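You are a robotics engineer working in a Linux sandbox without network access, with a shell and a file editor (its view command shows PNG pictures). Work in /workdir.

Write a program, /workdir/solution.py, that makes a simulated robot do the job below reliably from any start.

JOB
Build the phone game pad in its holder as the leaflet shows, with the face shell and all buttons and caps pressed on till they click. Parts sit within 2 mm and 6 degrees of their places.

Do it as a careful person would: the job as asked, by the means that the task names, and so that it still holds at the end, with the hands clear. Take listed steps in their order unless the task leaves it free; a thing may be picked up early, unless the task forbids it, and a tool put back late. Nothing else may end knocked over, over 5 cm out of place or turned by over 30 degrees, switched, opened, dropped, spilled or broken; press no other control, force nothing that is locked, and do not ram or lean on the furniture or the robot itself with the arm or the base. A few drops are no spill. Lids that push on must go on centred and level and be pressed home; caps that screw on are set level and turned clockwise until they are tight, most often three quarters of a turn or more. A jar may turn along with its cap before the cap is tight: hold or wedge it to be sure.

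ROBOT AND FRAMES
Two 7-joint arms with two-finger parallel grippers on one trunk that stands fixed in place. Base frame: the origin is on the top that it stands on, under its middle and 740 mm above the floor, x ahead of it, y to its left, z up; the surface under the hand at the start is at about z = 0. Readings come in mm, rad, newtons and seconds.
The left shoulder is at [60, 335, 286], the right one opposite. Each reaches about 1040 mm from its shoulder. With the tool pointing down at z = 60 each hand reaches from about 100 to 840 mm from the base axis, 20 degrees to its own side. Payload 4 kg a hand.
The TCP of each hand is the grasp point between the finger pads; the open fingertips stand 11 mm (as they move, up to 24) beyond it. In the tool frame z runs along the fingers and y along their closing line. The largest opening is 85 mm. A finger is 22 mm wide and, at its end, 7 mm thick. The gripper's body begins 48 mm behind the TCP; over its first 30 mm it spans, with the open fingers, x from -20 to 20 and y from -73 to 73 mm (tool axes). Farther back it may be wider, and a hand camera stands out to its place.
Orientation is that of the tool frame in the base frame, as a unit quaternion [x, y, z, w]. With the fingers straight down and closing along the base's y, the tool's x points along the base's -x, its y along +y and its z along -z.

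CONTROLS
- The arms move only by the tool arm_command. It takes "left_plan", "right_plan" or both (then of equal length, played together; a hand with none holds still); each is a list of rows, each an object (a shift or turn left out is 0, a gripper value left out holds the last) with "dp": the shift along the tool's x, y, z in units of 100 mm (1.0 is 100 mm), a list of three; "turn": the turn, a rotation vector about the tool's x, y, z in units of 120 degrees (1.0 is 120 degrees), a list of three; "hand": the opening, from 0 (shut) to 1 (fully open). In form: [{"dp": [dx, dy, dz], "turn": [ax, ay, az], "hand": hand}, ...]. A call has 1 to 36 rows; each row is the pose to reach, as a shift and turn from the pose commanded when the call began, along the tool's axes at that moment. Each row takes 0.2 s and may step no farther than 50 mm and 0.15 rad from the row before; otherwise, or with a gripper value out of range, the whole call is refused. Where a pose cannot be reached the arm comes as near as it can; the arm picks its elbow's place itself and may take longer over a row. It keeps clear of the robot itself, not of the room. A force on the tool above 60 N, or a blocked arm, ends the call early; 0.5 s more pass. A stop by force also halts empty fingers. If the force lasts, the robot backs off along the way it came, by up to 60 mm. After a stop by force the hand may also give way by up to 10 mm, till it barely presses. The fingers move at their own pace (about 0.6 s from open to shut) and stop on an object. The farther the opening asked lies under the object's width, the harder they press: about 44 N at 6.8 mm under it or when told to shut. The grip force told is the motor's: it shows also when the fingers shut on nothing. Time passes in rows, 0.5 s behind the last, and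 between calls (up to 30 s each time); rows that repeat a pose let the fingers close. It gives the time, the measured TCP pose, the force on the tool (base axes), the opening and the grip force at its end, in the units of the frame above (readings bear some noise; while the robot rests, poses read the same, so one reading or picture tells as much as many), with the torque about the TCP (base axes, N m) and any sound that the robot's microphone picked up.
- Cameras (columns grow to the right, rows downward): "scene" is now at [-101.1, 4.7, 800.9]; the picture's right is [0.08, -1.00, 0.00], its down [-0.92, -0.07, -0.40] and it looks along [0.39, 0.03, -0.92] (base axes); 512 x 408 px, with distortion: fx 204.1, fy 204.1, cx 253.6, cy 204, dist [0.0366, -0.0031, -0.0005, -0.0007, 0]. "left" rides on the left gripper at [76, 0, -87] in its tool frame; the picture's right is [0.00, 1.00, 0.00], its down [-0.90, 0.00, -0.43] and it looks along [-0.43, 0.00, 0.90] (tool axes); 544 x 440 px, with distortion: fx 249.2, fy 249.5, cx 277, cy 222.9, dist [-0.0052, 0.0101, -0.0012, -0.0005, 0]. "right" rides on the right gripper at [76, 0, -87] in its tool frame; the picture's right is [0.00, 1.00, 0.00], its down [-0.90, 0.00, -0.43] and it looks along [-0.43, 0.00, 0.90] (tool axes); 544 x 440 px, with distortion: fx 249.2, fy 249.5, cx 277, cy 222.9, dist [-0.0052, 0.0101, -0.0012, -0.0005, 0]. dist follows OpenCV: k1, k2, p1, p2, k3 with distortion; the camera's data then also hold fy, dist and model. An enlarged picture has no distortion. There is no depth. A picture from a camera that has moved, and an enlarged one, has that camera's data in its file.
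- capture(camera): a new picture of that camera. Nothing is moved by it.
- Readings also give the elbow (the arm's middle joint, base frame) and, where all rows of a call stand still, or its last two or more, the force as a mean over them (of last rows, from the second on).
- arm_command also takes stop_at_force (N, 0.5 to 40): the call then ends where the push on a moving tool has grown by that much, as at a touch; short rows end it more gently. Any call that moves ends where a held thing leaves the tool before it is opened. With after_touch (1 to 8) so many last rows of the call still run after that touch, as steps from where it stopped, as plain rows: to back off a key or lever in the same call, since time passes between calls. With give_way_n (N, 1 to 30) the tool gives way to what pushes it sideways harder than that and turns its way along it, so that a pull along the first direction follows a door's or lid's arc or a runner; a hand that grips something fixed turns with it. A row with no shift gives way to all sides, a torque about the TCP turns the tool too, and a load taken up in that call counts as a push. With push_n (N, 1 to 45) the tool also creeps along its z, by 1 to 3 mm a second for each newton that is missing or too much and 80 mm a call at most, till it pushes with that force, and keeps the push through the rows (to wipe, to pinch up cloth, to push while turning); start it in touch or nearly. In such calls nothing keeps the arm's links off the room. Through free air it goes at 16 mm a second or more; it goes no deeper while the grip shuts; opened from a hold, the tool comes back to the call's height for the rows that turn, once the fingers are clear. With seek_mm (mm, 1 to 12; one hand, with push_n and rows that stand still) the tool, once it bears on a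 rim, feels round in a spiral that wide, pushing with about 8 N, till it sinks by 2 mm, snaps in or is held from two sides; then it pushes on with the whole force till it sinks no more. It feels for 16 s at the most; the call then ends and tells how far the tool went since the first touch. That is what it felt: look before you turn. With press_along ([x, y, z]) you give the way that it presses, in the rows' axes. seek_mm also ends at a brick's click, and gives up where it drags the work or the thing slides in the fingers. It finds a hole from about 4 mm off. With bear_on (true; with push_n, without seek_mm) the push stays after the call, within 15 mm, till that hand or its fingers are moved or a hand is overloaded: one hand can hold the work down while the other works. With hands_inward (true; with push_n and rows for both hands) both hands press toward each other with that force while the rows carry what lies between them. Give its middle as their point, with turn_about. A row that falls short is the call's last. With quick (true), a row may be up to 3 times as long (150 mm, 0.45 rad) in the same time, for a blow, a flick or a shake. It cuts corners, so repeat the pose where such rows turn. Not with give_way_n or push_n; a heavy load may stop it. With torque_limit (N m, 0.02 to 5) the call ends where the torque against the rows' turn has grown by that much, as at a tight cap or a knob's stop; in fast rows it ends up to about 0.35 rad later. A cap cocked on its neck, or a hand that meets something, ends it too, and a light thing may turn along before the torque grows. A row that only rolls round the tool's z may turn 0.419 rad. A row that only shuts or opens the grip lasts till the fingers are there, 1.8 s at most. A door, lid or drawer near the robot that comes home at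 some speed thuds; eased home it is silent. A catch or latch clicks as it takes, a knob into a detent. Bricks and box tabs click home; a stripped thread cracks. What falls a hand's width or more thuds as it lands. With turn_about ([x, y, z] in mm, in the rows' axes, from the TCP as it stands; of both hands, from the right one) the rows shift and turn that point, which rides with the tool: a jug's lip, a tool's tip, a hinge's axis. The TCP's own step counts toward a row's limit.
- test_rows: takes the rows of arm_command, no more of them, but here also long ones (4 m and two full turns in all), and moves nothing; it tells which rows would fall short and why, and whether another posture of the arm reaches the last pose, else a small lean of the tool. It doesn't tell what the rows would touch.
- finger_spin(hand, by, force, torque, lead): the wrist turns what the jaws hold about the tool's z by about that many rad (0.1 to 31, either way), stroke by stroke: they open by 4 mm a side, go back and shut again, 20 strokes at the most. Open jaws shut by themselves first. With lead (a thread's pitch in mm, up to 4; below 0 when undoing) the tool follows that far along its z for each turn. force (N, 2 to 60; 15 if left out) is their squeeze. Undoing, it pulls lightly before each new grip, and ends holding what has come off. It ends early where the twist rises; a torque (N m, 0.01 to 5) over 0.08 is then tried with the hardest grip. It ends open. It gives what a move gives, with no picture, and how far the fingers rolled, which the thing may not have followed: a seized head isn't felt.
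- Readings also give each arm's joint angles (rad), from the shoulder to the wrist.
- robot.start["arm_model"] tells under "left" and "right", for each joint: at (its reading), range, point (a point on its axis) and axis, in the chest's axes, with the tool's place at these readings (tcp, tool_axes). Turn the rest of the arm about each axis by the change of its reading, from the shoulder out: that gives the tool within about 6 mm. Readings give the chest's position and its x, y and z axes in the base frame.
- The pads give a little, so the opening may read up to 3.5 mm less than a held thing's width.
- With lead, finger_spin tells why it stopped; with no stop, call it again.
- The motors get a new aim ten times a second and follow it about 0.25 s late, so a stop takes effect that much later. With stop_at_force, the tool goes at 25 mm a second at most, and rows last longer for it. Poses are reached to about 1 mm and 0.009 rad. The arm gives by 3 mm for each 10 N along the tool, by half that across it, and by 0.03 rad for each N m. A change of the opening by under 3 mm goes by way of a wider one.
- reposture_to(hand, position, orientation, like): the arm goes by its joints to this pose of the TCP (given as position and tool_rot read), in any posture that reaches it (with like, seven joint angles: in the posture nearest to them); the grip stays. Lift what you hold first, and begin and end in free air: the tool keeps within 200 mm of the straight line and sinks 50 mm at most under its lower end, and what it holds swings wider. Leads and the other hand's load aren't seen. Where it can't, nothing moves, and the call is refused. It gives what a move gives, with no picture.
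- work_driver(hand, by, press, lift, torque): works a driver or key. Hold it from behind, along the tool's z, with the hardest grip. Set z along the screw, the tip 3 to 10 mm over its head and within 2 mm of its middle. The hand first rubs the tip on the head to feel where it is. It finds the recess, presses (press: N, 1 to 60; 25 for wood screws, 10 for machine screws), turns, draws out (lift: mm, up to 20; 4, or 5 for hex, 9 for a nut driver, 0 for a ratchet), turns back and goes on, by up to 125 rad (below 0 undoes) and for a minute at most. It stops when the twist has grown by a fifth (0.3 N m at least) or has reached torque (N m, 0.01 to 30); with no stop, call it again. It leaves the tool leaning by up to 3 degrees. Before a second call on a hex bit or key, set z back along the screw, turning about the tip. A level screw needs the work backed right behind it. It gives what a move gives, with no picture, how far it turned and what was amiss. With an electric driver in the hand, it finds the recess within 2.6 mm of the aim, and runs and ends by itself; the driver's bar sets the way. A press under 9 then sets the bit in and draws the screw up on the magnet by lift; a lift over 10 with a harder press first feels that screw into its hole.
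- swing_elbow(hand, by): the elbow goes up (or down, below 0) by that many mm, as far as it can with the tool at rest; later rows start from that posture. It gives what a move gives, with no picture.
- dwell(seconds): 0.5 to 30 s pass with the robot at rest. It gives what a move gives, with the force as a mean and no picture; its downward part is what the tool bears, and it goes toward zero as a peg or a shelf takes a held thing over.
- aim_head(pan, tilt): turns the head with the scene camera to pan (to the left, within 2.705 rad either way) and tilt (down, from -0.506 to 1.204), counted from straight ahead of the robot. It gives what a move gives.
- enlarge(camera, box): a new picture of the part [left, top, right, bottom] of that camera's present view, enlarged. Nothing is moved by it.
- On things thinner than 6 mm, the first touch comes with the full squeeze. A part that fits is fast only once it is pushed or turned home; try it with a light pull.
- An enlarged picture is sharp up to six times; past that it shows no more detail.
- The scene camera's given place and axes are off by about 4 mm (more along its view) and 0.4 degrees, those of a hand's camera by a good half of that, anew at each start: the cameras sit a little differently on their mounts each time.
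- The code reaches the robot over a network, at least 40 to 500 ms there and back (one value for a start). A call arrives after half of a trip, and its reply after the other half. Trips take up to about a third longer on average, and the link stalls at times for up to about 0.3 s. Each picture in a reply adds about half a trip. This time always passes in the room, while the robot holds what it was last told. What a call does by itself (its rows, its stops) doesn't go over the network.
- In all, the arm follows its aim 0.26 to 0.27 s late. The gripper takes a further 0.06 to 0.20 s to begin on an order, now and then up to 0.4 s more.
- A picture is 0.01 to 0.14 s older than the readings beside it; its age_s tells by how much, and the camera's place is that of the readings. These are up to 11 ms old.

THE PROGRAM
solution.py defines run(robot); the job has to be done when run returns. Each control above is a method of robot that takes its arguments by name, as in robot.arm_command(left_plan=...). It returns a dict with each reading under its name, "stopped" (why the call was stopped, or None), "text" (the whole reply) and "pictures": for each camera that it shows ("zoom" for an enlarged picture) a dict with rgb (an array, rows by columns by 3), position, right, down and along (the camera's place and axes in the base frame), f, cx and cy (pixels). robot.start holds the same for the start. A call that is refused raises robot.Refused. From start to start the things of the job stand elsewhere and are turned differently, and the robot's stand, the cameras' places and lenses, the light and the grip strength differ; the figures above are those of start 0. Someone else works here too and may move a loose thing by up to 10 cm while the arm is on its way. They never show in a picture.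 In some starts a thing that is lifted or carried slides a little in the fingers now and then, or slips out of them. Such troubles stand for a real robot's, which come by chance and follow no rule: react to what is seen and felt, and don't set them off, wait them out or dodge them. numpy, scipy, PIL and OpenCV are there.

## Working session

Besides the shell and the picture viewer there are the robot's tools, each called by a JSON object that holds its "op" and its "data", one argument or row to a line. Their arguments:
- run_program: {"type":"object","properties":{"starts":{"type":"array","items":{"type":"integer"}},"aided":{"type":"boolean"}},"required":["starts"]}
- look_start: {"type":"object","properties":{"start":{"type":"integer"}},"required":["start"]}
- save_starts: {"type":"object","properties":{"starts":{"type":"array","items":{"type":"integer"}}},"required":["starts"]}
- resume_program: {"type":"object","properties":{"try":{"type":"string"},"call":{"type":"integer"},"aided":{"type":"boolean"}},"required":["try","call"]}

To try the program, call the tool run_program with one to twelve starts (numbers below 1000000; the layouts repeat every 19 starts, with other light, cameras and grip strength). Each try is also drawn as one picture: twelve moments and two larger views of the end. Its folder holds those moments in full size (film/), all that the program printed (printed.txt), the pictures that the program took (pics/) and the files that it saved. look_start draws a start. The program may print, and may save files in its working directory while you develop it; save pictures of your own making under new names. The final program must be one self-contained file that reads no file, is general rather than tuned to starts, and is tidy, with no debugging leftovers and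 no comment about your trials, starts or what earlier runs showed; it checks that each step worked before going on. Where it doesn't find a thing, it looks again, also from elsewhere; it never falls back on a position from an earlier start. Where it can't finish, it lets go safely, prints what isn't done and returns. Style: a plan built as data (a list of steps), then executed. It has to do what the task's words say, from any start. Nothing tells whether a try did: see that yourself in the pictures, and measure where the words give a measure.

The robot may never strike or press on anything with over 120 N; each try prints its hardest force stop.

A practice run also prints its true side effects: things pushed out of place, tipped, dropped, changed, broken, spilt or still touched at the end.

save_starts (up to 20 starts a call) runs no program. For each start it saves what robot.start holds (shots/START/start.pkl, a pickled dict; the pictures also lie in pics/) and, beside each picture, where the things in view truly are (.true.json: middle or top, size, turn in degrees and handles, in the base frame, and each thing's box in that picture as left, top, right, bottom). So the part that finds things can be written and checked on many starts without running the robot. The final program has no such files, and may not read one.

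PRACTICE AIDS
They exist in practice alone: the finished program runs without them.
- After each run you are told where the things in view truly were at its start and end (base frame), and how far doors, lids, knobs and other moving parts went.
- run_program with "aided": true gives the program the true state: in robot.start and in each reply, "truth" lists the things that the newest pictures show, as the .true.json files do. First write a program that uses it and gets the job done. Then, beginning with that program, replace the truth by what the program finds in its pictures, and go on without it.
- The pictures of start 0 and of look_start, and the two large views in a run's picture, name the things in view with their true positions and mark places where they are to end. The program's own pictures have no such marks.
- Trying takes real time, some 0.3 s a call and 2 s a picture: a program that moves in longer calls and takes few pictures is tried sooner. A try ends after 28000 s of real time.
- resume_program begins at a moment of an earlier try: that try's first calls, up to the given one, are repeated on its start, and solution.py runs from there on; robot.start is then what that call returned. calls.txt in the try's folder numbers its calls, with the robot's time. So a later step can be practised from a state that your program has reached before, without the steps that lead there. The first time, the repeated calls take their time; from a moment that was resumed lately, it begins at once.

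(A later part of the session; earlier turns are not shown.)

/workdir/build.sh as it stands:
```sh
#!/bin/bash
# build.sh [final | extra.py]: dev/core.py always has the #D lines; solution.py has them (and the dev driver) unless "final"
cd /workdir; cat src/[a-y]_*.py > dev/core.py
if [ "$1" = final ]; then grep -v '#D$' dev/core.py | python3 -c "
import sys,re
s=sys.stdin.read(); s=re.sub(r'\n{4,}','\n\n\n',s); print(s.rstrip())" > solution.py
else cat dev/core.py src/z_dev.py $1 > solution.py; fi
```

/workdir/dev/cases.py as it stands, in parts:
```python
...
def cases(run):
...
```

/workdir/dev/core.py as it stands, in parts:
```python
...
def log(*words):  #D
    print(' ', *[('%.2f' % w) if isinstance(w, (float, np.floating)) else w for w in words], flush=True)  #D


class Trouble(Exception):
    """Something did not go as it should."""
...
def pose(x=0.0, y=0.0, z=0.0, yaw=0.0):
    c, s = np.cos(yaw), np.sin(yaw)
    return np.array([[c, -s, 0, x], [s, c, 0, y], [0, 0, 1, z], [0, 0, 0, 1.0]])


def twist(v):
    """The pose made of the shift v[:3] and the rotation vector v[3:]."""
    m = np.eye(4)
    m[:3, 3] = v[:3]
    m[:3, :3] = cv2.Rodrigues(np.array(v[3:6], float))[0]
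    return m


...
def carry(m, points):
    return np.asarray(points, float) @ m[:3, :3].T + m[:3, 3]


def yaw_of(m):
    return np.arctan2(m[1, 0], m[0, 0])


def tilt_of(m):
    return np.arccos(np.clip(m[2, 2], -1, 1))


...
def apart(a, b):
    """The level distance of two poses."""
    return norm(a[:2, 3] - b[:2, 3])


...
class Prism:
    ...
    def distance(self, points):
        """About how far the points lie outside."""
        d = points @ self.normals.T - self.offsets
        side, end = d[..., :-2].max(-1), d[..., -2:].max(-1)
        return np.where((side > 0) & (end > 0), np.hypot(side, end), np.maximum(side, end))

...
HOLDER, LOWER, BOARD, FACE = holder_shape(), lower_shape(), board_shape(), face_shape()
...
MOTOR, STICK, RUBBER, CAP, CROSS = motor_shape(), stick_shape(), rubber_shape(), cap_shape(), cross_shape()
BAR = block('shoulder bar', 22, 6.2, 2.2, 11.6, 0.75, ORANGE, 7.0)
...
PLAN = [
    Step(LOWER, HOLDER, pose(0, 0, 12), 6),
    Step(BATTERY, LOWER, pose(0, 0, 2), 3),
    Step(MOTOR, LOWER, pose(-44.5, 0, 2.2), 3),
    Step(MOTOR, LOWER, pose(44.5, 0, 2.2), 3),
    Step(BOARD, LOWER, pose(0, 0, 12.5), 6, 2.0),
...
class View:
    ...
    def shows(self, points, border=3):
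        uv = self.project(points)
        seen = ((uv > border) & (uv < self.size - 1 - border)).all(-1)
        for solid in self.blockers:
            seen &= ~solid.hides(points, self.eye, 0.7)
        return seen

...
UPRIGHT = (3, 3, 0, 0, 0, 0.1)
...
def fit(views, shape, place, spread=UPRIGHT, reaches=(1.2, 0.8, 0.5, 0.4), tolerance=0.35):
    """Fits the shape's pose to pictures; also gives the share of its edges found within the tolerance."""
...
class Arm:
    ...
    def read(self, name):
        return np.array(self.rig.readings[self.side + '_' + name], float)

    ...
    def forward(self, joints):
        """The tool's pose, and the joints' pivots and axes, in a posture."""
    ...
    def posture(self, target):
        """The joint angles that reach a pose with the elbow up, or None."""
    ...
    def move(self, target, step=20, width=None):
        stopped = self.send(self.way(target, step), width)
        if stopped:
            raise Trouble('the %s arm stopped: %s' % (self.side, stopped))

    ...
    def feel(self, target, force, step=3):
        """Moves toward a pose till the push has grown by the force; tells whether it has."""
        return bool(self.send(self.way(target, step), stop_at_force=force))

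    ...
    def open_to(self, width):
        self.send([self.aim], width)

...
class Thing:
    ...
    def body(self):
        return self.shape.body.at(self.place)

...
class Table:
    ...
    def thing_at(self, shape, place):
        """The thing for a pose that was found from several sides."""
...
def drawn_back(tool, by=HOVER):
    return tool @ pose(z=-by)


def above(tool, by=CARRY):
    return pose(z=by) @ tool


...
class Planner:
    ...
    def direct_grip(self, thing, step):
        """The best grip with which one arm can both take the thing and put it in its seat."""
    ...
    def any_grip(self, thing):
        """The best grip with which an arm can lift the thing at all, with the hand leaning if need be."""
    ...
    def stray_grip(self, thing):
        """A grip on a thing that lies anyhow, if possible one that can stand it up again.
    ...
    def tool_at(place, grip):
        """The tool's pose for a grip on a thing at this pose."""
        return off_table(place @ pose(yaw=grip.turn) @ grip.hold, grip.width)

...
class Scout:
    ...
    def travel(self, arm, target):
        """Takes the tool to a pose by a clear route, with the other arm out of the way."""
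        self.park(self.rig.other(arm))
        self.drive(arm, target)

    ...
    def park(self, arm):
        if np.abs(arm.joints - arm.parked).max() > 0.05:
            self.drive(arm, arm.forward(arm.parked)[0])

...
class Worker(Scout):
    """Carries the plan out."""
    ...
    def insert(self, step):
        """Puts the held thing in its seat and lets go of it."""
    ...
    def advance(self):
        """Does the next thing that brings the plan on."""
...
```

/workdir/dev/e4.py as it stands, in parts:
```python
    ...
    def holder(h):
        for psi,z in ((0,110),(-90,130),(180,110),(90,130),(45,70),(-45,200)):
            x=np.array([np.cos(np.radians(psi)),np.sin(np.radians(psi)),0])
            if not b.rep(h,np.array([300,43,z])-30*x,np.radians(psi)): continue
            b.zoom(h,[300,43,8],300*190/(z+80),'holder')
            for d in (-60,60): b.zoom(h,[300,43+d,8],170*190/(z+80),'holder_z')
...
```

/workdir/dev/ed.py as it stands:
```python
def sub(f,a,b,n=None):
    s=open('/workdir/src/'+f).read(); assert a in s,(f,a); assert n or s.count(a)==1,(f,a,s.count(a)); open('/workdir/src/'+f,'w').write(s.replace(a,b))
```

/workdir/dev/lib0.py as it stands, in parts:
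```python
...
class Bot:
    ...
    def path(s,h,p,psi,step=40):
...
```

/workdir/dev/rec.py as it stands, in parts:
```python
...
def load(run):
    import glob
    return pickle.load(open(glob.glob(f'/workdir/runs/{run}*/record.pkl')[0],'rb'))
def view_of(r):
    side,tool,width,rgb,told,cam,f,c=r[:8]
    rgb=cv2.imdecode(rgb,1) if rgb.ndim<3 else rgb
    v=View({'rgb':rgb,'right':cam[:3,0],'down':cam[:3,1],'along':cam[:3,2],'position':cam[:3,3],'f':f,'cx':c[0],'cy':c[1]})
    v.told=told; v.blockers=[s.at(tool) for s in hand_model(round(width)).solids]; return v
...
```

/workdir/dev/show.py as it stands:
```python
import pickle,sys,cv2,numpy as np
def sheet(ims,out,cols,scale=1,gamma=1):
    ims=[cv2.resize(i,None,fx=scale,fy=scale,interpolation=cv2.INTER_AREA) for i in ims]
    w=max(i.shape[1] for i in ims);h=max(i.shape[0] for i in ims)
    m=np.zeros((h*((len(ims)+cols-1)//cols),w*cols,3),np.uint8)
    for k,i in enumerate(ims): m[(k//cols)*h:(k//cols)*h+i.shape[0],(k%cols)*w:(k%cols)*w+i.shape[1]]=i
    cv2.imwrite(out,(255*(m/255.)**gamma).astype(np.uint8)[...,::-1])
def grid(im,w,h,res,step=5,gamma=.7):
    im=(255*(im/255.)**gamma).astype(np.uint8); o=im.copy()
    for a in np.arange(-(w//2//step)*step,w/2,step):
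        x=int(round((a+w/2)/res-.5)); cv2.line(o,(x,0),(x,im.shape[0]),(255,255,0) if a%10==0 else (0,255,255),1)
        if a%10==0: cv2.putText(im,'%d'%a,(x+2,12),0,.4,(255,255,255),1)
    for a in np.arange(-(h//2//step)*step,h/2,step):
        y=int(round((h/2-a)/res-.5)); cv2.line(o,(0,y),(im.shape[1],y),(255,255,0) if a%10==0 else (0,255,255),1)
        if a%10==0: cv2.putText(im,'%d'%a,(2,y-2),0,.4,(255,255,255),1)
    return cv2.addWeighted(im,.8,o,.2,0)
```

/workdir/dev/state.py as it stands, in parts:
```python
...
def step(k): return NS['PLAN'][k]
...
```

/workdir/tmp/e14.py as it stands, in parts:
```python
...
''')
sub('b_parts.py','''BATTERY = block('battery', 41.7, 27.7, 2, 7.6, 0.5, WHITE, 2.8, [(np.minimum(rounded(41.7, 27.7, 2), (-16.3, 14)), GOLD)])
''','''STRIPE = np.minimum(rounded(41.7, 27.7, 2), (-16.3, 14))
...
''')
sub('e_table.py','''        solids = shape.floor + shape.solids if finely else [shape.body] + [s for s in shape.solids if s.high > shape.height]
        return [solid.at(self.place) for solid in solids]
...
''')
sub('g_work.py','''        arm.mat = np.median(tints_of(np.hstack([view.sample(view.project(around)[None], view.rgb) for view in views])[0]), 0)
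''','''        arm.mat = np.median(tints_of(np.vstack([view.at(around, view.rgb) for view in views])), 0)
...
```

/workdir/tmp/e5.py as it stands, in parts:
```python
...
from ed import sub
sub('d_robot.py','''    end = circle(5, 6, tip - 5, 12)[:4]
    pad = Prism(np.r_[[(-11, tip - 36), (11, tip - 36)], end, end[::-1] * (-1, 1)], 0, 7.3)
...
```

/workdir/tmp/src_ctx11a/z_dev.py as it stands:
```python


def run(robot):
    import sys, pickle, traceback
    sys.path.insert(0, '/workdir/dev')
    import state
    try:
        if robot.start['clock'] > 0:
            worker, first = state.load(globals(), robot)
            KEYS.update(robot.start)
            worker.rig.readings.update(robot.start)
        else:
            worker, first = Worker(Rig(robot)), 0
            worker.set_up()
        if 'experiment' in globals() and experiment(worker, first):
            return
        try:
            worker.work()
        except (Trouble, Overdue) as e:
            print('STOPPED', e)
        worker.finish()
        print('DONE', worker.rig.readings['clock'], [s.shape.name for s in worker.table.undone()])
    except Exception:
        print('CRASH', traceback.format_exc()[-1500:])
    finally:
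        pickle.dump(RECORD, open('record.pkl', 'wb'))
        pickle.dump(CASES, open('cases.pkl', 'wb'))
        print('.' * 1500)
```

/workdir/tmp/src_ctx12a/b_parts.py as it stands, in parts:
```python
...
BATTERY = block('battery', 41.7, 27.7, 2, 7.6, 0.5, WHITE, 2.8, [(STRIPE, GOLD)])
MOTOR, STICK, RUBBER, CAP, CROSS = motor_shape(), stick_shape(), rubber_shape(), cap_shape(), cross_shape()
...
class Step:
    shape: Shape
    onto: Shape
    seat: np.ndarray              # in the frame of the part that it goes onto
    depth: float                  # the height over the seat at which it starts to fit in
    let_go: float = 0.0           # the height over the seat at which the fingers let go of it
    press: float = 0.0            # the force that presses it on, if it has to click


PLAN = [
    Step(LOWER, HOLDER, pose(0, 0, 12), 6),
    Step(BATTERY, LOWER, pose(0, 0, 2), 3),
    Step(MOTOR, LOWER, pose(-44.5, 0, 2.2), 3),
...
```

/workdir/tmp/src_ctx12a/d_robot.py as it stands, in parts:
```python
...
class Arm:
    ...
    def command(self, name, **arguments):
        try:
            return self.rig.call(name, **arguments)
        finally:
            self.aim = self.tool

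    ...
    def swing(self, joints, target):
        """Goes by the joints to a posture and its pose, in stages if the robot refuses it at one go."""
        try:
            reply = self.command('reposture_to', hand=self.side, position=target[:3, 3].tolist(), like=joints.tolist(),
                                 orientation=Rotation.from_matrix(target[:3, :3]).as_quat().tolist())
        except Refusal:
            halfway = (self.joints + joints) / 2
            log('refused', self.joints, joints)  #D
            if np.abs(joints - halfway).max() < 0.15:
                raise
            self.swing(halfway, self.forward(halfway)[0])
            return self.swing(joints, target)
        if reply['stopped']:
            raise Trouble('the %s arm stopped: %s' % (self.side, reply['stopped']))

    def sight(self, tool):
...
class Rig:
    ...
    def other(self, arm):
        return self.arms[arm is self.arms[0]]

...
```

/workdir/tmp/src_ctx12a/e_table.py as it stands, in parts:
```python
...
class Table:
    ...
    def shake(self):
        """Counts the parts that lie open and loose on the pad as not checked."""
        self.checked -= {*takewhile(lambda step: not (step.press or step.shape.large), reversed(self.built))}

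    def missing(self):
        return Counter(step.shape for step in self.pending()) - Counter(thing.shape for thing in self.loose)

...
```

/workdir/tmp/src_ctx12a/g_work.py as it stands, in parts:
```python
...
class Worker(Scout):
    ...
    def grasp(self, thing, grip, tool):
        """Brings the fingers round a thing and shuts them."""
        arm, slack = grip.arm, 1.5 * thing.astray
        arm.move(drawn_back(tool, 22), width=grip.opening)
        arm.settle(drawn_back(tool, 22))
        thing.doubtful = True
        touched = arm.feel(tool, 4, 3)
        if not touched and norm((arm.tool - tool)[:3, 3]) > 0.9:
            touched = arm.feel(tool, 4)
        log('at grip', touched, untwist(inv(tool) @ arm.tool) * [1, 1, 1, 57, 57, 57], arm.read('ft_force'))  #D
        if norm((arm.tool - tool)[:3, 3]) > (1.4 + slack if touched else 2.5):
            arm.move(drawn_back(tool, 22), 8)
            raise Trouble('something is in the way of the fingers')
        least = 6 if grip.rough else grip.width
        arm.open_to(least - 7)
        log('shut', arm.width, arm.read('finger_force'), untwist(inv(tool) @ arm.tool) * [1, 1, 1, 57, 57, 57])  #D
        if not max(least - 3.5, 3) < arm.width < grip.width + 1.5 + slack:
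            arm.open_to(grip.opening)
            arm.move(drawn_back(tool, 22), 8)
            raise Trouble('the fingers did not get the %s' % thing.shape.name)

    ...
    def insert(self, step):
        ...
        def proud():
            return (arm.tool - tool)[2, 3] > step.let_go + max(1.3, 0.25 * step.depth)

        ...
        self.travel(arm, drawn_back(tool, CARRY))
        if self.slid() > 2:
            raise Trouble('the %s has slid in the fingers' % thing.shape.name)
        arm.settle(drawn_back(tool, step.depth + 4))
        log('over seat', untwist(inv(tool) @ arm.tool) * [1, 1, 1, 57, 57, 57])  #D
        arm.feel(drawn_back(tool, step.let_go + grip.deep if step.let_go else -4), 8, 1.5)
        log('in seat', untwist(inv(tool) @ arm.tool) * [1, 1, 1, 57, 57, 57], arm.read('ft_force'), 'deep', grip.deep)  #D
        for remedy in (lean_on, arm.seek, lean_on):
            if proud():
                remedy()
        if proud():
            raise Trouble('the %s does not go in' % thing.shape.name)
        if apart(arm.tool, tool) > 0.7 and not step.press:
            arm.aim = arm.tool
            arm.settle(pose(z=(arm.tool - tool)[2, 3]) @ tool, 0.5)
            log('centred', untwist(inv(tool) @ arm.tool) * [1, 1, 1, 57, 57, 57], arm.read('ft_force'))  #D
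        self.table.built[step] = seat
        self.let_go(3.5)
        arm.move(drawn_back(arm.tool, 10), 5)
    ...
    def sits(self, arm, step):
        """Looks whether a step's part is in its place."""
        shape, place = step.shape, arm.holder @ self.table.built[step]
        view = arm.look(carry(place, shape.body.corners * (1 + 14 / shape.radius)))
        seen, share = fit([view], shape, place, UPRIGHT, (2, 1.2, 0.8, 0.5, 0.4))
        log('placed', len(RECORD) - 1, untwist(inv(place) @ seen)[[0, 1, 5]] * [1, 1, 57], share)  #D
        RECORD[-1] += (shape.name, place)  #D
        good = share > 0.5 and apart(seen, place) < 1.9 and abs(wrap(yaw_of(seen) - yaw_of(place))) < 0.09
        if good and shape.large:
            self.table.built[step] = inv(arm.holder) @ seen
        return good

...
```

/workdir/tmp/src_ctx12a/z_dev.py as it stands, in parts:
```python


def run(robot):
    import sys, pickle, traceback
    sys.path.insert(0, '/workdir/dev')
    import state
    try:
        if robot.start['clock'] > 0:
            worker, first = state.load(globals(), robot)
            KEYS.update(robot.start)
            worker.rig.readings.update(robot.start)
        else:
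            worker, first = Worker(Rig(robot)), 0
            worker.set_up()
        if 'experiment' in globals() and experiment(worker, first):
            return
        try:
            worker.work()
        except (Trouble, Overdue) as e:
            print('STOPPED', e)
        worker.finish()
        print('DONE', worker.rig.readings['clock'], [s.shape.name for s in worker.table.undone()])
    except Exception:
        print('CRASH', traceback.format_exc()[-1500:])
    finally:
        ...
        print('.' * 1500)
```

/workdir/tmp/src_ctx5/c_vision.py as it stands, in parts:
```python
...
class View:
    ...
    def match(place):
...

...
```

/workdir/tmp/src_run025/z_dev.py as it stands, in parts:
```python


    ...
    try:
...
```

```bash
cd /workdir; cat > tmp/t4.py <<'EOF'
import sys,time,pickle; sys.path.insert(0,'dev')
import core,state
from core import *
class Robot: pass
W,k=state.load(vars(core),Robot(),'runs/026_start403/state11.pkl')
C=pickle.load(open('runs/026_start403/cases.pkl','rb'))
T=W.table
for c in C[-3:]:
    place=c['found'][0][0]
    old=min([t for t in T.loose if t.shape is BAR],key=lambda t:apart(t.place,pose(455,-362)))
    keep=list(T.loose); T.loose=[t for t in keep if t is not old]
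    th=T.thing_at(BAR,place); T.loose.append(th); print(th.middle,np.degrees(tilt_of(th.place)),np.degrees(yaw_of(th.place)))
    t0=time.time(); print('as is',W.planner.stray_grip(th) is not None,round(time.time()-t0,1))
    cross=[t for t in T.loose if t.shape is CROSS][0]; print('cross',cross.place[:3,3], cross.body.distance(th.middle))
    g=W.planner.any_grip(cross); print(' any grip',g is not None)
    cross.astray=True; p=cross.place; g=W.planner.stray_grip(cross); print(' stray grip',g and (g.width,g.rough,np.degrees(tilt_of(g.hold)))); cross.astray=False; cross.place=p
    T.loose.remove(cross); t0=time.time(); g=W.planner.stray_grip(th); print('without cross',g and (g.width,g.rough,g.opening,np.degrees(tilt_of(W.planner.tool_at(th.place,g)))),round(time.time()-t0,1))
    T.loose=keep
EOF
timeout 300 python3 tmp/t4.py
```

```text
[ 364.41 -162.55    5.8 ] 180.0 114.87362515035868
as is False 5.6
cross [ 378.73 -154.47    0.  ] 3.4351565512366165
 any grip True
 stray grip (22.5, False, np.float64(180.0))
without cross (np.float64(21.106897085283954), True, np.float64(31.106897085283954), np.float64(180.0)) 4.4
[ 364.39 -162.26    5.8 ] 180.0 114.85776778019572
as is False 5.3
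cross [ 378.73 -154.47    0.  ] 3.3365101919703193
 any grip True
 stray grip (22.5, False, np.float64(180.0))
without cross (np.float64(21.108384350417715), True, np.float64(31.108384350417715), np.float64(180.0)) 4.4
[ 364.55 -162.3     5.8 ] 180.0 114.96417690190182
as is False 5.3
cross [ 378.73 -154.47    0.  ] 3.203668568460671
 any grip True
 stray grip (22.5, False, np.float64(180.0))
without cross (np.float64(21.098373250350104), True, np.float64(31.098373250350104), np.float64(180.0)) 4.2
```

```bash
cd /workdir; grep -n "^def \|^class \|    def " src/c_vision.py; sed -n '/^def fit/,/^def calibrate/p' src/c_vision.py | head -90; sed -n '/^def recognise/,/^def [a-z]*(/p' src/c_vision.py; cat dev/rec.py
```

```text
3:class View:
6:    def __init__(self, picture, correction=np.eye(4)):
16:    def eye(self):
19:    def project(self, points):
23:    def shows(self, points, border=3):
30:    def sample(self, uv, image):
34:    def at(self, points, image):
38:    def smoothed(self, sigma):
41:    def scale(self, point):
46:def tints_of(rgb):
51:def likeness(tints, tint):
60:def visible_edges(view, shape, place):
74:def edge_maps(image):
82:def map_for(along):
87:def search(view, shape, guess, reach, turn):
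116:def edge_offsets(view, shape, place, reach):
143:def solve(misfit, weight, spread, tolerance):
158:def fit(views, shape, place, spread=UPRIGHT, reaches=(1.2, 0.8, 0.5, 0.4), tolerance=0.35):
160:    def misfit(x):
175:def recognise(view, shape, guess, reach, turn):
191:def calibrate(views, shape, place, freedom, depth=6.0, doubt=0.1):
197:    def best_fit(view):
201:    def misfits(x):
220:def odds_of(view, shape, mat, point, known):
226:    def cells(tints):
229:    def density(tints, blur):
234:    def lit(tint):
257:def painted(view, solids):
265:def gather(views, shape, point, reach, solids):
283:class Matcher:
286:    def __init__(self, view, shape, point, reach):
299:    def rate(self, place, shifts):
321:def bevel_shows(views, shape, place):
323:    def contrast(view, inset):
337:def sidedness(view, shape, place):
351:def attitude(views, shape, point, ground, seats):
356:    def best_shift(place, shifts):
361:    def turned(place, turn):
364:    def climbed(rating, place):
371:    def refined(place):
407:class Overhead(View):
413:    def __init__(self, views, hiding):
432:    def silhouette(self, solids, margin):
440:    def cover(self, solids, margin):
443:    def level(self, sure):
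452:    def colour_match(self, shape, place):
460:    def lifted(self, cell, z):
464:    def sightings(self, shape, count):
477:    def suspects(self, shapes):
479:        def resemblance(shape):
def fit(views, shape, place, spread=UPRIGHT, reaches=(1.2, 0.8, 0.5, 0.4), tolerance=0.35):
    """Fits the shape's pose to pictures; also gives the share of its edges found within the tolerance."""
    def misfit(x):
        return np.concatenate([((view.project(carry(place @ twist(x), points)) - found) * normal).sum(1) / scale
                               for view, scale, (points, normal, found, _) in zip(views, scales, edges)])

    spread = np.array(spread) * [1, 1, 1, 1, 1, shape.period > 0]
    scales = [view.scale(place[:3, 3]) for view in views]
    for reach in reaches:
        edges = [edge_offsets(view, shape, place, reach) for view in views]
        weight = np.concatenate([e[3] for e in edges])
        change = solve(misfit, weight, spread, reach / 2)
        share = np.mean(weight * (np.abs(misfit(change)) < max(tolerance, 1.0 / min(scales))))
        place = place @ twist(change)
    return place, share


def recognise(view, shape, guess, reach, turn):
    """The pose of a shape that lies near the guess, or turned by half, and the share of its edges found.

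    The right way round, its even spots look even and its marks are yellow.
    """
    found = []
    for half in (0, PI) if shape.period > PI else (0,):
        place, share = fit([view], shape, search(view, shape, guess @ pose(yaw=half), reach, turn)[0])
        greys = [view.at(carry(place, points), view.smoothed(1)).sum(-1) for points in shape.even]
        blues = [tints_of(view.at(carry(place, points), view.rgb))[:, 2].mean() for _, points in shape.patches[1:]]
        doubt = 0.03 * half / PI + 3 * sum(grey.std() / grey.mean() for grey in greys) + sum(blues)
        found.append((share - doubt, place, share))
    log('recognise', shape.name, [round(f[0], 2) for f in found])  #D
    return max(found, key=lambda f: f[0])[1:]


def calibrate(views, shape, place, freedom, depth=6.0, doubt=0.1):
def recognise(view, shape, guess, reach, turn):
    """The pose of a shape that lies near the guess, or turned by half, and the share of its edges found.

    The right way round, its even spots look even and its marks are yellow.
    """
    found = []
    for half in (0, PI) if shape.period > PI else (0,):
        place, share = fit([view], shape, search(view, shape, guess @ pose(yaw=half), reach, turn)[0])
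        greys = [view.at(carry(place, points), view.smoothed(1)).sum(-1) for points in shape.even]
        blues = [tints_of(view.at(carry(place, points), view.rgb))[:, 2].mean() for _, points in shape.patches[1:]]
        doubt = 0.03 * half / PI + 3 * sum(grey.std() / grey.mean() for grey in greys) + sum(blues)
        found.append((share - doubt, place, share))
    log('recognise', shape.name, [round(f[0], 2) for f in found])  #D
    return max(found, key=lambda f: f[0])[1:]


def calibrate(views, shape, place, freedom, depth=6.0, doubt=0.1):
"""rec.py RUN idx... : sheet of recorded views with the expected shape drawn"""
import sys,pickle; sys.path.insert(0,'/workdir/dev')
from core import *
from show import sheet
SH={s.name:s for s in (LOWER,BOARD,FACE,BATTERY,MOTOR,STICK,RUBBER,CAP,CROSS,BAR,HOME,TEAL,PURPLE,YELLOW,PINK,HOLDER)}
def load(run):
    import glob
    return pickle.load(open(glob.glob(f'/workdir/runs/{run}*/record.pkl')[0],'rb'))
def view_of(r):
    side,tool,width,rgb,told,cam,f,c=r[:8]
    rgb=cv2.imdecode(rgb,1) if rgb.ndim<3 else rgb
    v=View({'rgb':rgb,'right':cam[:3,0],'down':cam[:3,1],'along':cam[:3,2],'position':cam[:3,3],'f':f,'cx':c[0],'cy':c[1]})
    v.told=told; v.blockers=[s.at(tool) for s in hand_model(round(width)).solids]; return v
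def draw(im,v,shape,place,col=(255,0,0)):
    p,_=visible_edges(v,shape.tumbled if place[2,2]<.999 else shape,place)
    for u in v.project(carry(place,p)): cv2.circle(im,tuple(np.int32(u*16)),10,col,-1,cv2.LINE_AA,4)
if __name__=='__main__':
    R=load(sys.argv[1]); ims=[]
    raw='-r' in sys.argv
    for k in [int(a) for a in sys.argv[2:] if a[0]!='-']:
        r=R[k]; v=view_of(r); im=(255*(v.rgb/255.)**0.8).astype(np.uint8)
        if len(r)>8 and not raw: draw(im,v,SH[r[8]],r[9])
        cv2.putText(im,str(k),(4,16),0,.6,(255,255,0),2); ims.append(im)
    sheet(ims,'/workdir/tmp/rec.png',3 if len(ims)>4 else 2)
```

```bash
cd /workdir; cat > tmp/t5.py <<'EOF'
import sys,glob,collections; sys.path.insert(0,'dev')
from rec import *
import core; core.log=lambda *a:None
out=collections.defaultdict(list)
for f in sorted(glob.glob('runs/02[36]_start*/record.pkl'))[:18]:
    R=pickle.load(open(f,'rb'))
    for base,steps in ((LOWER,PLAN[1:4]),(BOARD,PLAN[5:9])):
        rs=[r for r in R if len(r)>8 and r[8]==base.name and abs(r[9][2,3]-(12 if base is LOWER else 24.5))<1 and r[2]>80]
        if not rs: continue
        r=rs[0]; v=view_of(r)
        for s in steps:
            place=r[9]@s.seat
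            if not v.shows(carry(place,s.shape.body.corners)).all(): continue
            try: seen,share=fit([v],s.shape,place,UPRIGHT,(2,1.2,.8,.5,.4))
            except Trouble: continue
            out[s.shape.name].append((round(float(share),2),round(float(apart(seen,place)),1)))
for k,v in out.items(): print(k,len(v),sorted(v)[::-1][:8])
EOF
timeout 200 python3 tmp/t5.py; python3 dev/rec.py 026_start405 67 68 69 70; grep -n "RECHECK" /dev/null; cat > tmp/t6.py <<'EOF'
import glob,re
for f in sorted(glob.glob('runs/02[2346]_start*/printed.txt')):
    L=open(f).read().split('\n'); step=None; o=[]
    for i,l in enumerate(L):
        m=re.match(r'--- (\d+) ',l)
        if m: step=m.group(1)
        m=re.match(r'\s+placed \d+ \[(.*)\] ([\d.]+)',l)
        if m and not any(k in L[i-1] for k in('in seat','centred','press','leant')): o.append(step+':'+m.group(2))
    if o: print(f[5:17],' '.join(o))
EOF
python3 tmp/t6.py
```

```text
battery 17 [(0.69, 0.8), (0.65, 1.9), (0.63, 1.9), (0.63, 1.3), (0.63, 1.2), (0.63, 1.1), (0.6, 0.9), (0.6, 0.8)]
rumble motor 34 [(0.58, 1.8), (0.54, 0.7), (0.53, 0.6), (0.53, 0.3), (0.52, 1.2), (0.51, 0.8), (0.5, 1.5), (0.5, 0.8)]
contact rubber 34 [(0.47, 0.3), (0.43, 0.7), (0.42, 0.3), (0.41, 0.8), (0.41, 0.5), (0.4, 0.4), (0.39, 0.4), (0.39, 0.2)]
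stick module 34 [(0.7, 0.6), (0.66, 0.7), (0.65, 1.1), (0.65, 1.1), (0.65, 0.6), (0.65, 0.3), (0.64, 0.8), (0.64, 0.5)]
022_start200 4:0.82 4:0.90 4:0.67
022_start201 9:1.00 9:0.97 9:0.95 9:0.88
022_start203 3:0.77 3:0.74 7:0.93 7:0.92
022_start204 2:0.78
022_start205 9:1.00 9:0.98 9:0.83 9:0.97
022_start207 7:0.88 7:0.91
022_start208 4:0.92 4:0.93 4:0.77 8:0.99 8:0.92 8:0.92
022_start209 9:1.00 9:1.00 9:0.91 9:0.91
022_start211 7:0.93 7:0.93
023_start306 1:0.94 3:0.81 3:0.92 3:0.91
023_start309 4:0.92 4:0.91 4:0.70
023_start310 7:0.89 7:0.92
026_start403 2:0.99
026_start404 4:0.91 4:0.75 4:0.81
026_start405 9:0.58 9:1.00 9:0.91 9:0.91
026_start406 6:0.91
026_start408 4:0.90 4:0.68 4:0.99 8:0.97 8:0.93 8:0.91
026_start409 6:0.92 9:1.00 9:0.99 9:0.95 9:0.91
026_start410 2:0.99 6:0.91
026_start411 7:0.92 7:0.89
026_start412 4:0.94 4:0.93 4:0.80 8:0.98 8:0.89 8:0.90
026_start413 9:1.00 9:1.00 9:0.92 9:0.93
```

View /workdir/tmp/rec.png

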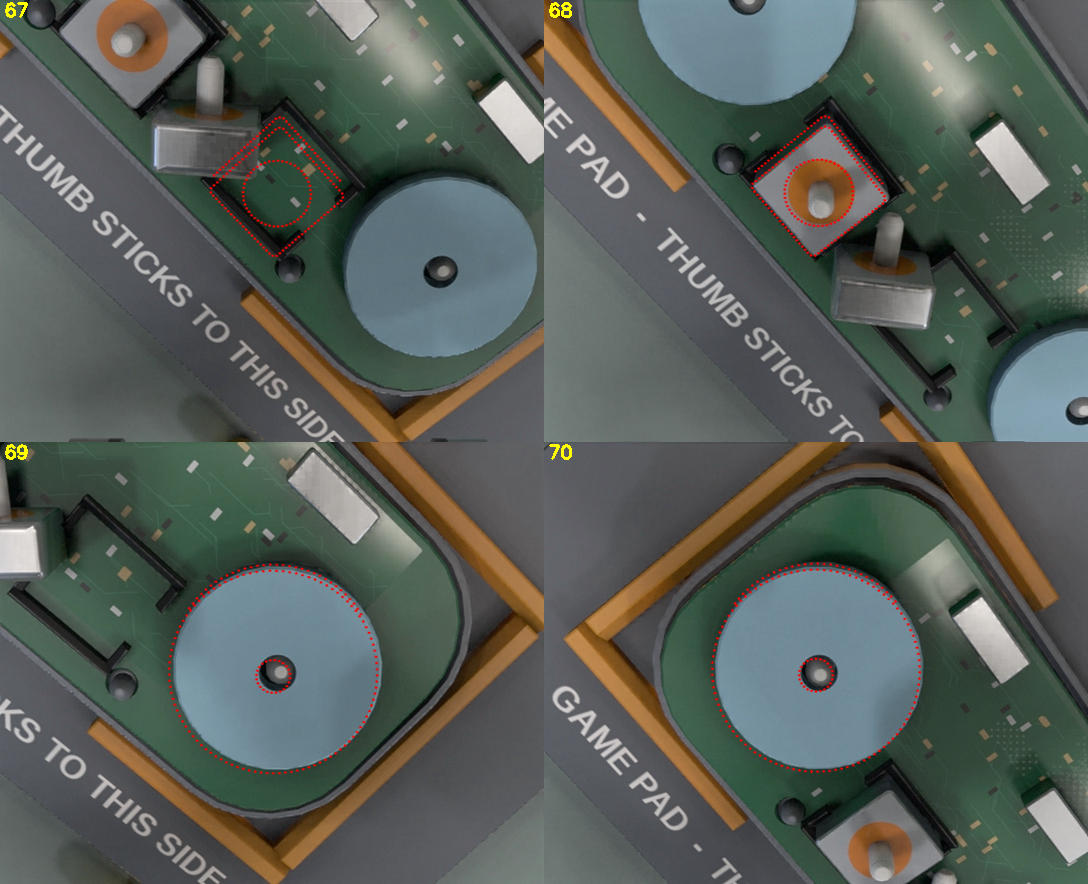

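```bash
cd /workdir; cat > tmp/e20.py <<'EOF'
import sys; sys.path.insert(0,'dev')
from ed import sub
sub('b_parts.py',"""    press: float = 0.0            # the force that presses it on, if it has to click
""","""    press: float = 0.0            # the force that presses it on, if it has to click
    shows: float = 0.5            # the share of its edges that has to show; more than the empty seat has of them
""")
sub('b_parts.py',"Step(BATTERY, LOWER, pose(0, 0, 2), 3),","Step(BATTERY, LOWER, pose(0, 0, 2), 3, shows=0.7),")
for x in ('-44.5','44.5'):
    sub('b_parts.py',"Step(MOTOR, LOWER, pose(%s, 0, 2.2), 3),"%x,"Step(MOTOR, LOWER, pose(%s, 0, 2.2), 3, shows=0.6),"%x)
for x in ('-46','46'):
    sub('b_parts.py',"Step(RUBBER, BOARD, pose(%s, -2, 1.6), 3),"%x,"Step(RUBBER, BOARD, pose(%s, -2, 1.6), 3, shows=0.6),"%x)
for x in ('-16.3','16.3'):
    sub('b_parts.py',"Step(STICK, BOARD, pose(%s, -12, 1.9), 3),"%x,"Step(STICK, BOARD, pose(%s, -12, 1.9), 3, shows=0.8),"%x)
sub('g_work.py',"good = share > 0.5 and apart","good = share > step.shows and apart")
sub('g_work.py',"""        if proud():
            raise Trouble('the %s does not go in'""","""        if proud():
            self.table.shake()
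            raise Trouble('the %s does not go in'""")
sub('e_table.py',"""    def missing(self):""","""    def put_off(self, thing):
        \"\"\"Puts a hemmed-in thing off until its nearest neighbour, if it has one, has been moved away.\"\"\"
        self.loose.remove(thing)
        gaps = [(other.body.distance(thing.middle), other) for other in self.loose]
        gap, neighbour = min(gaps, key=first, default=(np.inf, None))
        if gap < thing.shape.size + 20:
            neighbour.astray = True
        self.loose.append(thing)

    def missing(self):""")
sub('g_work.py',"""            thing.doubtful = True
            raise Trouble('no hand can get at""","""            self.table.put_off(thing)
            thing.doubtful = True
            raise Trouble('no hand can get at""")
sub('d_robot.py',"""        try:
            reply = self.command('reposture_to'""","""        before, clock = self.joints, self.rig.readings['clock']  #D
        try:
            reply = self.command('reposture_to'""")
sub('d_robot.py',"""            return self.swing(joints, target)
""","""            return self.swing(joints, target)
        if self.rig.readings['clock'] - clock > 1.9 + 2.9 * np.abs(joints - before).max() or np.abs(self.joints - joints).max() > 0.35 or reply['stopped']:  #D
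            log('ODD SWING', self.side, self.rig.readings['clock'] - clock, before, joints, self.joints)  #D
""")
EOF
python3 tmp/e20.py; grep -n "first\b" src/*.py | grep -v '"""\|#' | head; cat tmp/exp_slip.py | head -60; sed -n 1,200p dev/t_flow.py | cut -c1-220 | head -70
```

```text
src/a_head.py:26:first = itemgetter(0)
src/c_vision.py:368:            rating, place = max([(rating, place)] + steps, key=first)
src/c_vision.py:387:    found = sorted((best_shift(pose(*point, yaw) @ lie @ pose(*-shape.middle), shifts) for lie, yaw in lies), key=first)
src/c_vision.py:388:    found = sorted((climbed(*f) for f in found[-12:]), key=first)
src/c_vision.py:390:    rating, place = max(map(refined, [place for _, place in found[-7:]] + seats), key=first)
src/c_vision.py:489:        return [(point, shape) for score, point, shape in sorted(found, key=first, reverse=True) if score > 0.05]
src/e_table.py:153:        gap, neighbour = min(gaps, key=first, default=(np.inf, None))
src/z_dev.py:9:            worker, first = state.load(globals(), robot)
src/z_dev.py:13:            worker, first = Worker(Rig(robot)), 0
src/z_dev.py:15:        if 'experiment' in globals() and experiment(worker, first):


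def experiment(w, first):
    """Lets go of some parts on purpose, so that the recovery can be tried."""
    import os
    n = int(os.getcwd().split('start')[-1])
    rng = np.random.default_rng(n)
    chosen = set(range(n % 4, 20, 4))
    pick, candidates = Worker.pick, Scout.candidates
    def dropping(self, thing, grip):
        pick(self, thing, grip)
        step = self.table.pending()[0]
        k = PLAN.index(step)
        if k not in chosen or thing.shape is not step.shape:
            return
        chosen.remove(k)
        grip = self.held[1]; arm = grip.arm
        phase = rng.choice(['lift', 'mid', 'seat'], p=[0.35, 0.35, 0.3])
        seat = drawn_back(arm.holder @ self.table.seat(step) @ grip.hold, CARRY)
        target = {'lift': arm.tool, 'mid': between(arm.tool, seat, rng.uniform(0.3, 0.8)), 'seat': pose(*rng.uniform(-15, 15, 2)) @ seat}[phase]
        a = rng.uniform(0, 6.28); amount = 0.1 if thing.shape.large else 0.4
        try:
            self.travel(arm, target @ twist([0, 0, 0, amount * np.cos(a), amount * np.sin(a), 0]))
        except Refusal:
            phase = 'lift*'
        print('=== DROP', k, thing.shape.name, phase, self.rig.readings['clock'])
        arm.open_to(grip.width + 14)
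        raise Slip('dropped on purpose')
    def with_truth(self, shape, point, reach):
        found = candidates(self, shape, point, reach)
        arm = max(self.rig.arms, key=lambda a: np.abs(a.joints - a.parked).max())
        name = 'play button' if shape in (TEAL, PURPLE, YELLOW, PINK) else shape.name
        truth = [t for t in self.rig.readings.get('truth', []) if name in t['name']]
        if found and truth:
            t = min(truth, key=lambda t: norm(np.array(t['centre']) - carry(found[0][0], shape.middle)))
            log('   truth', t['centre'], 'tilt', t.get('tilt'))
        return found
    Worker.pick, Scout.candidates = dropping, with_truth
"""fuzzes the work loop with a made-up world, to catch plain errors and loops"""
import os; os.environ['OMP_NUM_THREADS']=os.environ['OPENBLAS_NUM_THREADS']='1'
import sys; sys.path.insert(0,'/workdir/dev')
from t_dry import *
import traceback
def fuzz(i):
    rng=np.random.default_rng(i); W=make(i%19); T=W.table; ev=[]; t0=time.time()
    d=pickle.load(open(f'data/survey{i%19}.pkl','rb'))
    W.head_pictures=lambda:(ev.append('S'),d['tiles'])[1]
    W.checkpoint=lambda s,t: ev.append('|%d'%PLAN.index(s)) if not t[s] else 0
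    core.print=lambda *a: ev.append('[%s]'%' '.join(map(str,a))[:60])
    core.RECORD+=[()]*5
    def look(a,pts):
        v=View(d['hand'][0]); return v
    Arm.look=look
    fallen={}
    def views_round(shape,point,reach): return []
    def candidates(shape,point,reach):
        Scout.views_round.__wrapped__ if 0 else 0
        arm=W.view_from_above(np.array(point,float),100); ev.append('c%d'%reach)
        if arm is None or rng.random()<0.25: return []
        p=np.array(point,float)+np.r_[rng.normal(0,reach/8,2),0]
        tilt=rng.choice([0,0,90,180]) if not shape.large else rng.choice([0,5])
        P=pose(*p[:2],0,rng.uniform(0,6.28))@lean(np.radians(tilt))
        if shape.large and norm(p[:2]-T.holder[:2,3])<150: P=T.holder@pose(3,3,25)@lean(0.06)
        else:
            z=0
            if clearance(np.array([[*p[:2],5]]),[HOLDER.body.at(T.holder)],20)<15: z=12+(27 if any(s.shape is FACE for s in T.built) else 19 if T.built else 6)
            P=pose(z=z-carry(P,shape.points)[:,2].min())@P
        if rng.random()<0.2 and T.pending() and T.pending()[0].shape is shape: P=T.holder@T.seat(T.pending()[0])
        return [(P,0.7)]
    W.candidates=candidates
    W.sits=lambda a,s: rng.random()>0.07
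    W.press=lambda a,s: rng.random()>0.07
    W.inspect=lambda a,t: rng.random()>0.04
    W.slid=lambda: 3*(rng.random()<0.07)
    drive=W.drive
    def drv(arm,target):
        drive(arm,target)
        if W.held and W.held[1].arm is arm and rng.random()<0.15: raise Slip('slip')
    W.drive=drv
    def survey():
        ev.append('S'); return Overhead([View(p) for p in d['tiles']],MAST)
    if i%2: W.survey=survey
    try:
        try: W.work()
        except (Trouble,Overdue) as e: ev.append('STOP %s'%e)
        W.finish()
    except Exception: ev.append('CRASH '+traceback.format_exc()[-900:])
    s=' '.join(ev); s=re.sub(r'(.{8,90}?)\1{2,}',r'(\1)..',s)
    return '%d sim %d cpu %d %s'%(i,W.clock[0],time.time()-t0,s[-1100:])
if __name__=='__main__':
    from multiprocessing import Pool
    for r in Pool(2).imap(fuzz,map(int,sys.argv[1:])): print(r,flush=True)
```

```bash
cd /workdir; cat > tmp/exp_fix.py <<'EOF'


def experiment(w, first):
    import os
    n = int(os.getcwd().split('start')[-1])
    rng, T = np.random.default_rng(n), w.table
    left, right = w.rig.arms
    w.rig.deadline = 900
    if n % 19 == 4:
        w.park(right)
        a = np.array([0.06, 0.61, 0, 1.96, 0, 0.57, -1.14]); b = np.array([0.6, 0.64, 0, 1.82, 0, 0.69, 0.44])
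        w.travel(left, left.forward(a)[0])
        for k in range(22):
            try:
                for q in (b, a):
                    target = left.forward(q)[0] @ twist(np.r_[rng.normal(0, 1, 3), rng.normal(0, 0.003, 3)])
                    left.swing(left.posture(target), target)
                if k % 2:
                    left.open_to(rng.choice([11, 30])); left.move(above(left.tool, -5)); left.move(above(left.tool, 5))
            except Trouble as e:
                print('LEG', k, e); break
        print('legs done', w.rig.readings['clock'])
        for shape in (CROSS, RUBBER):
            next(t for t in T.loose if t.shape is shape).astray = True
        try:
            while any(t.astray for t in T.loose):
                w.advance()
        except (Trouble, Overdue) as e:
            print('TROUBLE', e)
        print('moved', [(t.shape.name, t.place[:3, 3]) for t in T.loose[-2:]], w.rig.readings['clock'])
        return True
    PLAN[:] = [PLAN[k] for k in (0, 4, 7, 8, 9)]
    def checkpoint(self, step, tries):
        if tries[step]:
            return
        print('---', step.shape.name, self.rig.readings['clock'])
        if step.shape is FACE:
            stick = PLAN[3]
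            thing = Thing(STICK, T.holder @ T.built[stick]); seat = T.built.pop(stick)
            grip = self.planner.direct_grip(thing, stick); arm = grip.arm
            tool = self.planner.tool_at(arm.holder @ seat, grip)
            self.travel(arm, drawn_back(tool)); arm.open_to(grip.opening); arm.move(drawn_back(tool, 22)); arm.feel(tool, 4); arm.open_to(9)
            arm.move(above(tool, 12)); away = T.holder[:3, :3] @ ([-8, 6, 0] if n % 2 else [3, 9, 0])
            arm.move(pose(*away) @ above(tool, 12) @ pose(yaw=0.3)); arm.open_to(24); arm.move(above(arm.tool, 40))
            T.built[stick] = seat
            print('=== KNOCKED', self.rig.readings['clock'])
    Worker.checkpoint = checkpoint
EOF
./build.sh tmp/exp_fix.py; timeout 100 python3 -c "import solution"; (timeout 250 python3 dev/t_flow.py 4 5 2>&1 | cut -c1-700)
```

```text
4 sim 549 cpu 8 |0 |1 |2 |3 |4 |5 |6 |7 |8 |9 |10 |11 |12 |13 |14 |15 |16 |17 |18 |19
5 sim 1457 cpu 31 |0 |1 [Recovering at the battery: slip] c125 S c125 c38 |2 [Recovering at the rumble motor: the rumble motor has slid in] |3 [Recovering at the rumble motor: slip] c125 c27 c110 c27 [Recovering at the battery: slip] c125 c27 |4 |5 |6 |7 |8 |9 c125 c84 c84 [Recovering at the face shell: slip] c125 S c125 c125 c84 c84 c84 c125 c110 S c125 c84 |10 |11 |12 |13 |14 [Recovering at the teal button: slip] c125 c110 S c125 c19 c125 c19 |15 [Recovering at the pink button: slip] c125 c110 S c125 c19 c19 |16 [Recovering at the yellow button: the yellow button has slid ] [Recovering at the yellow button: slip] c125 c19 c110 c19 S c125 c19 c19 c19 |17 |18 |19
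```

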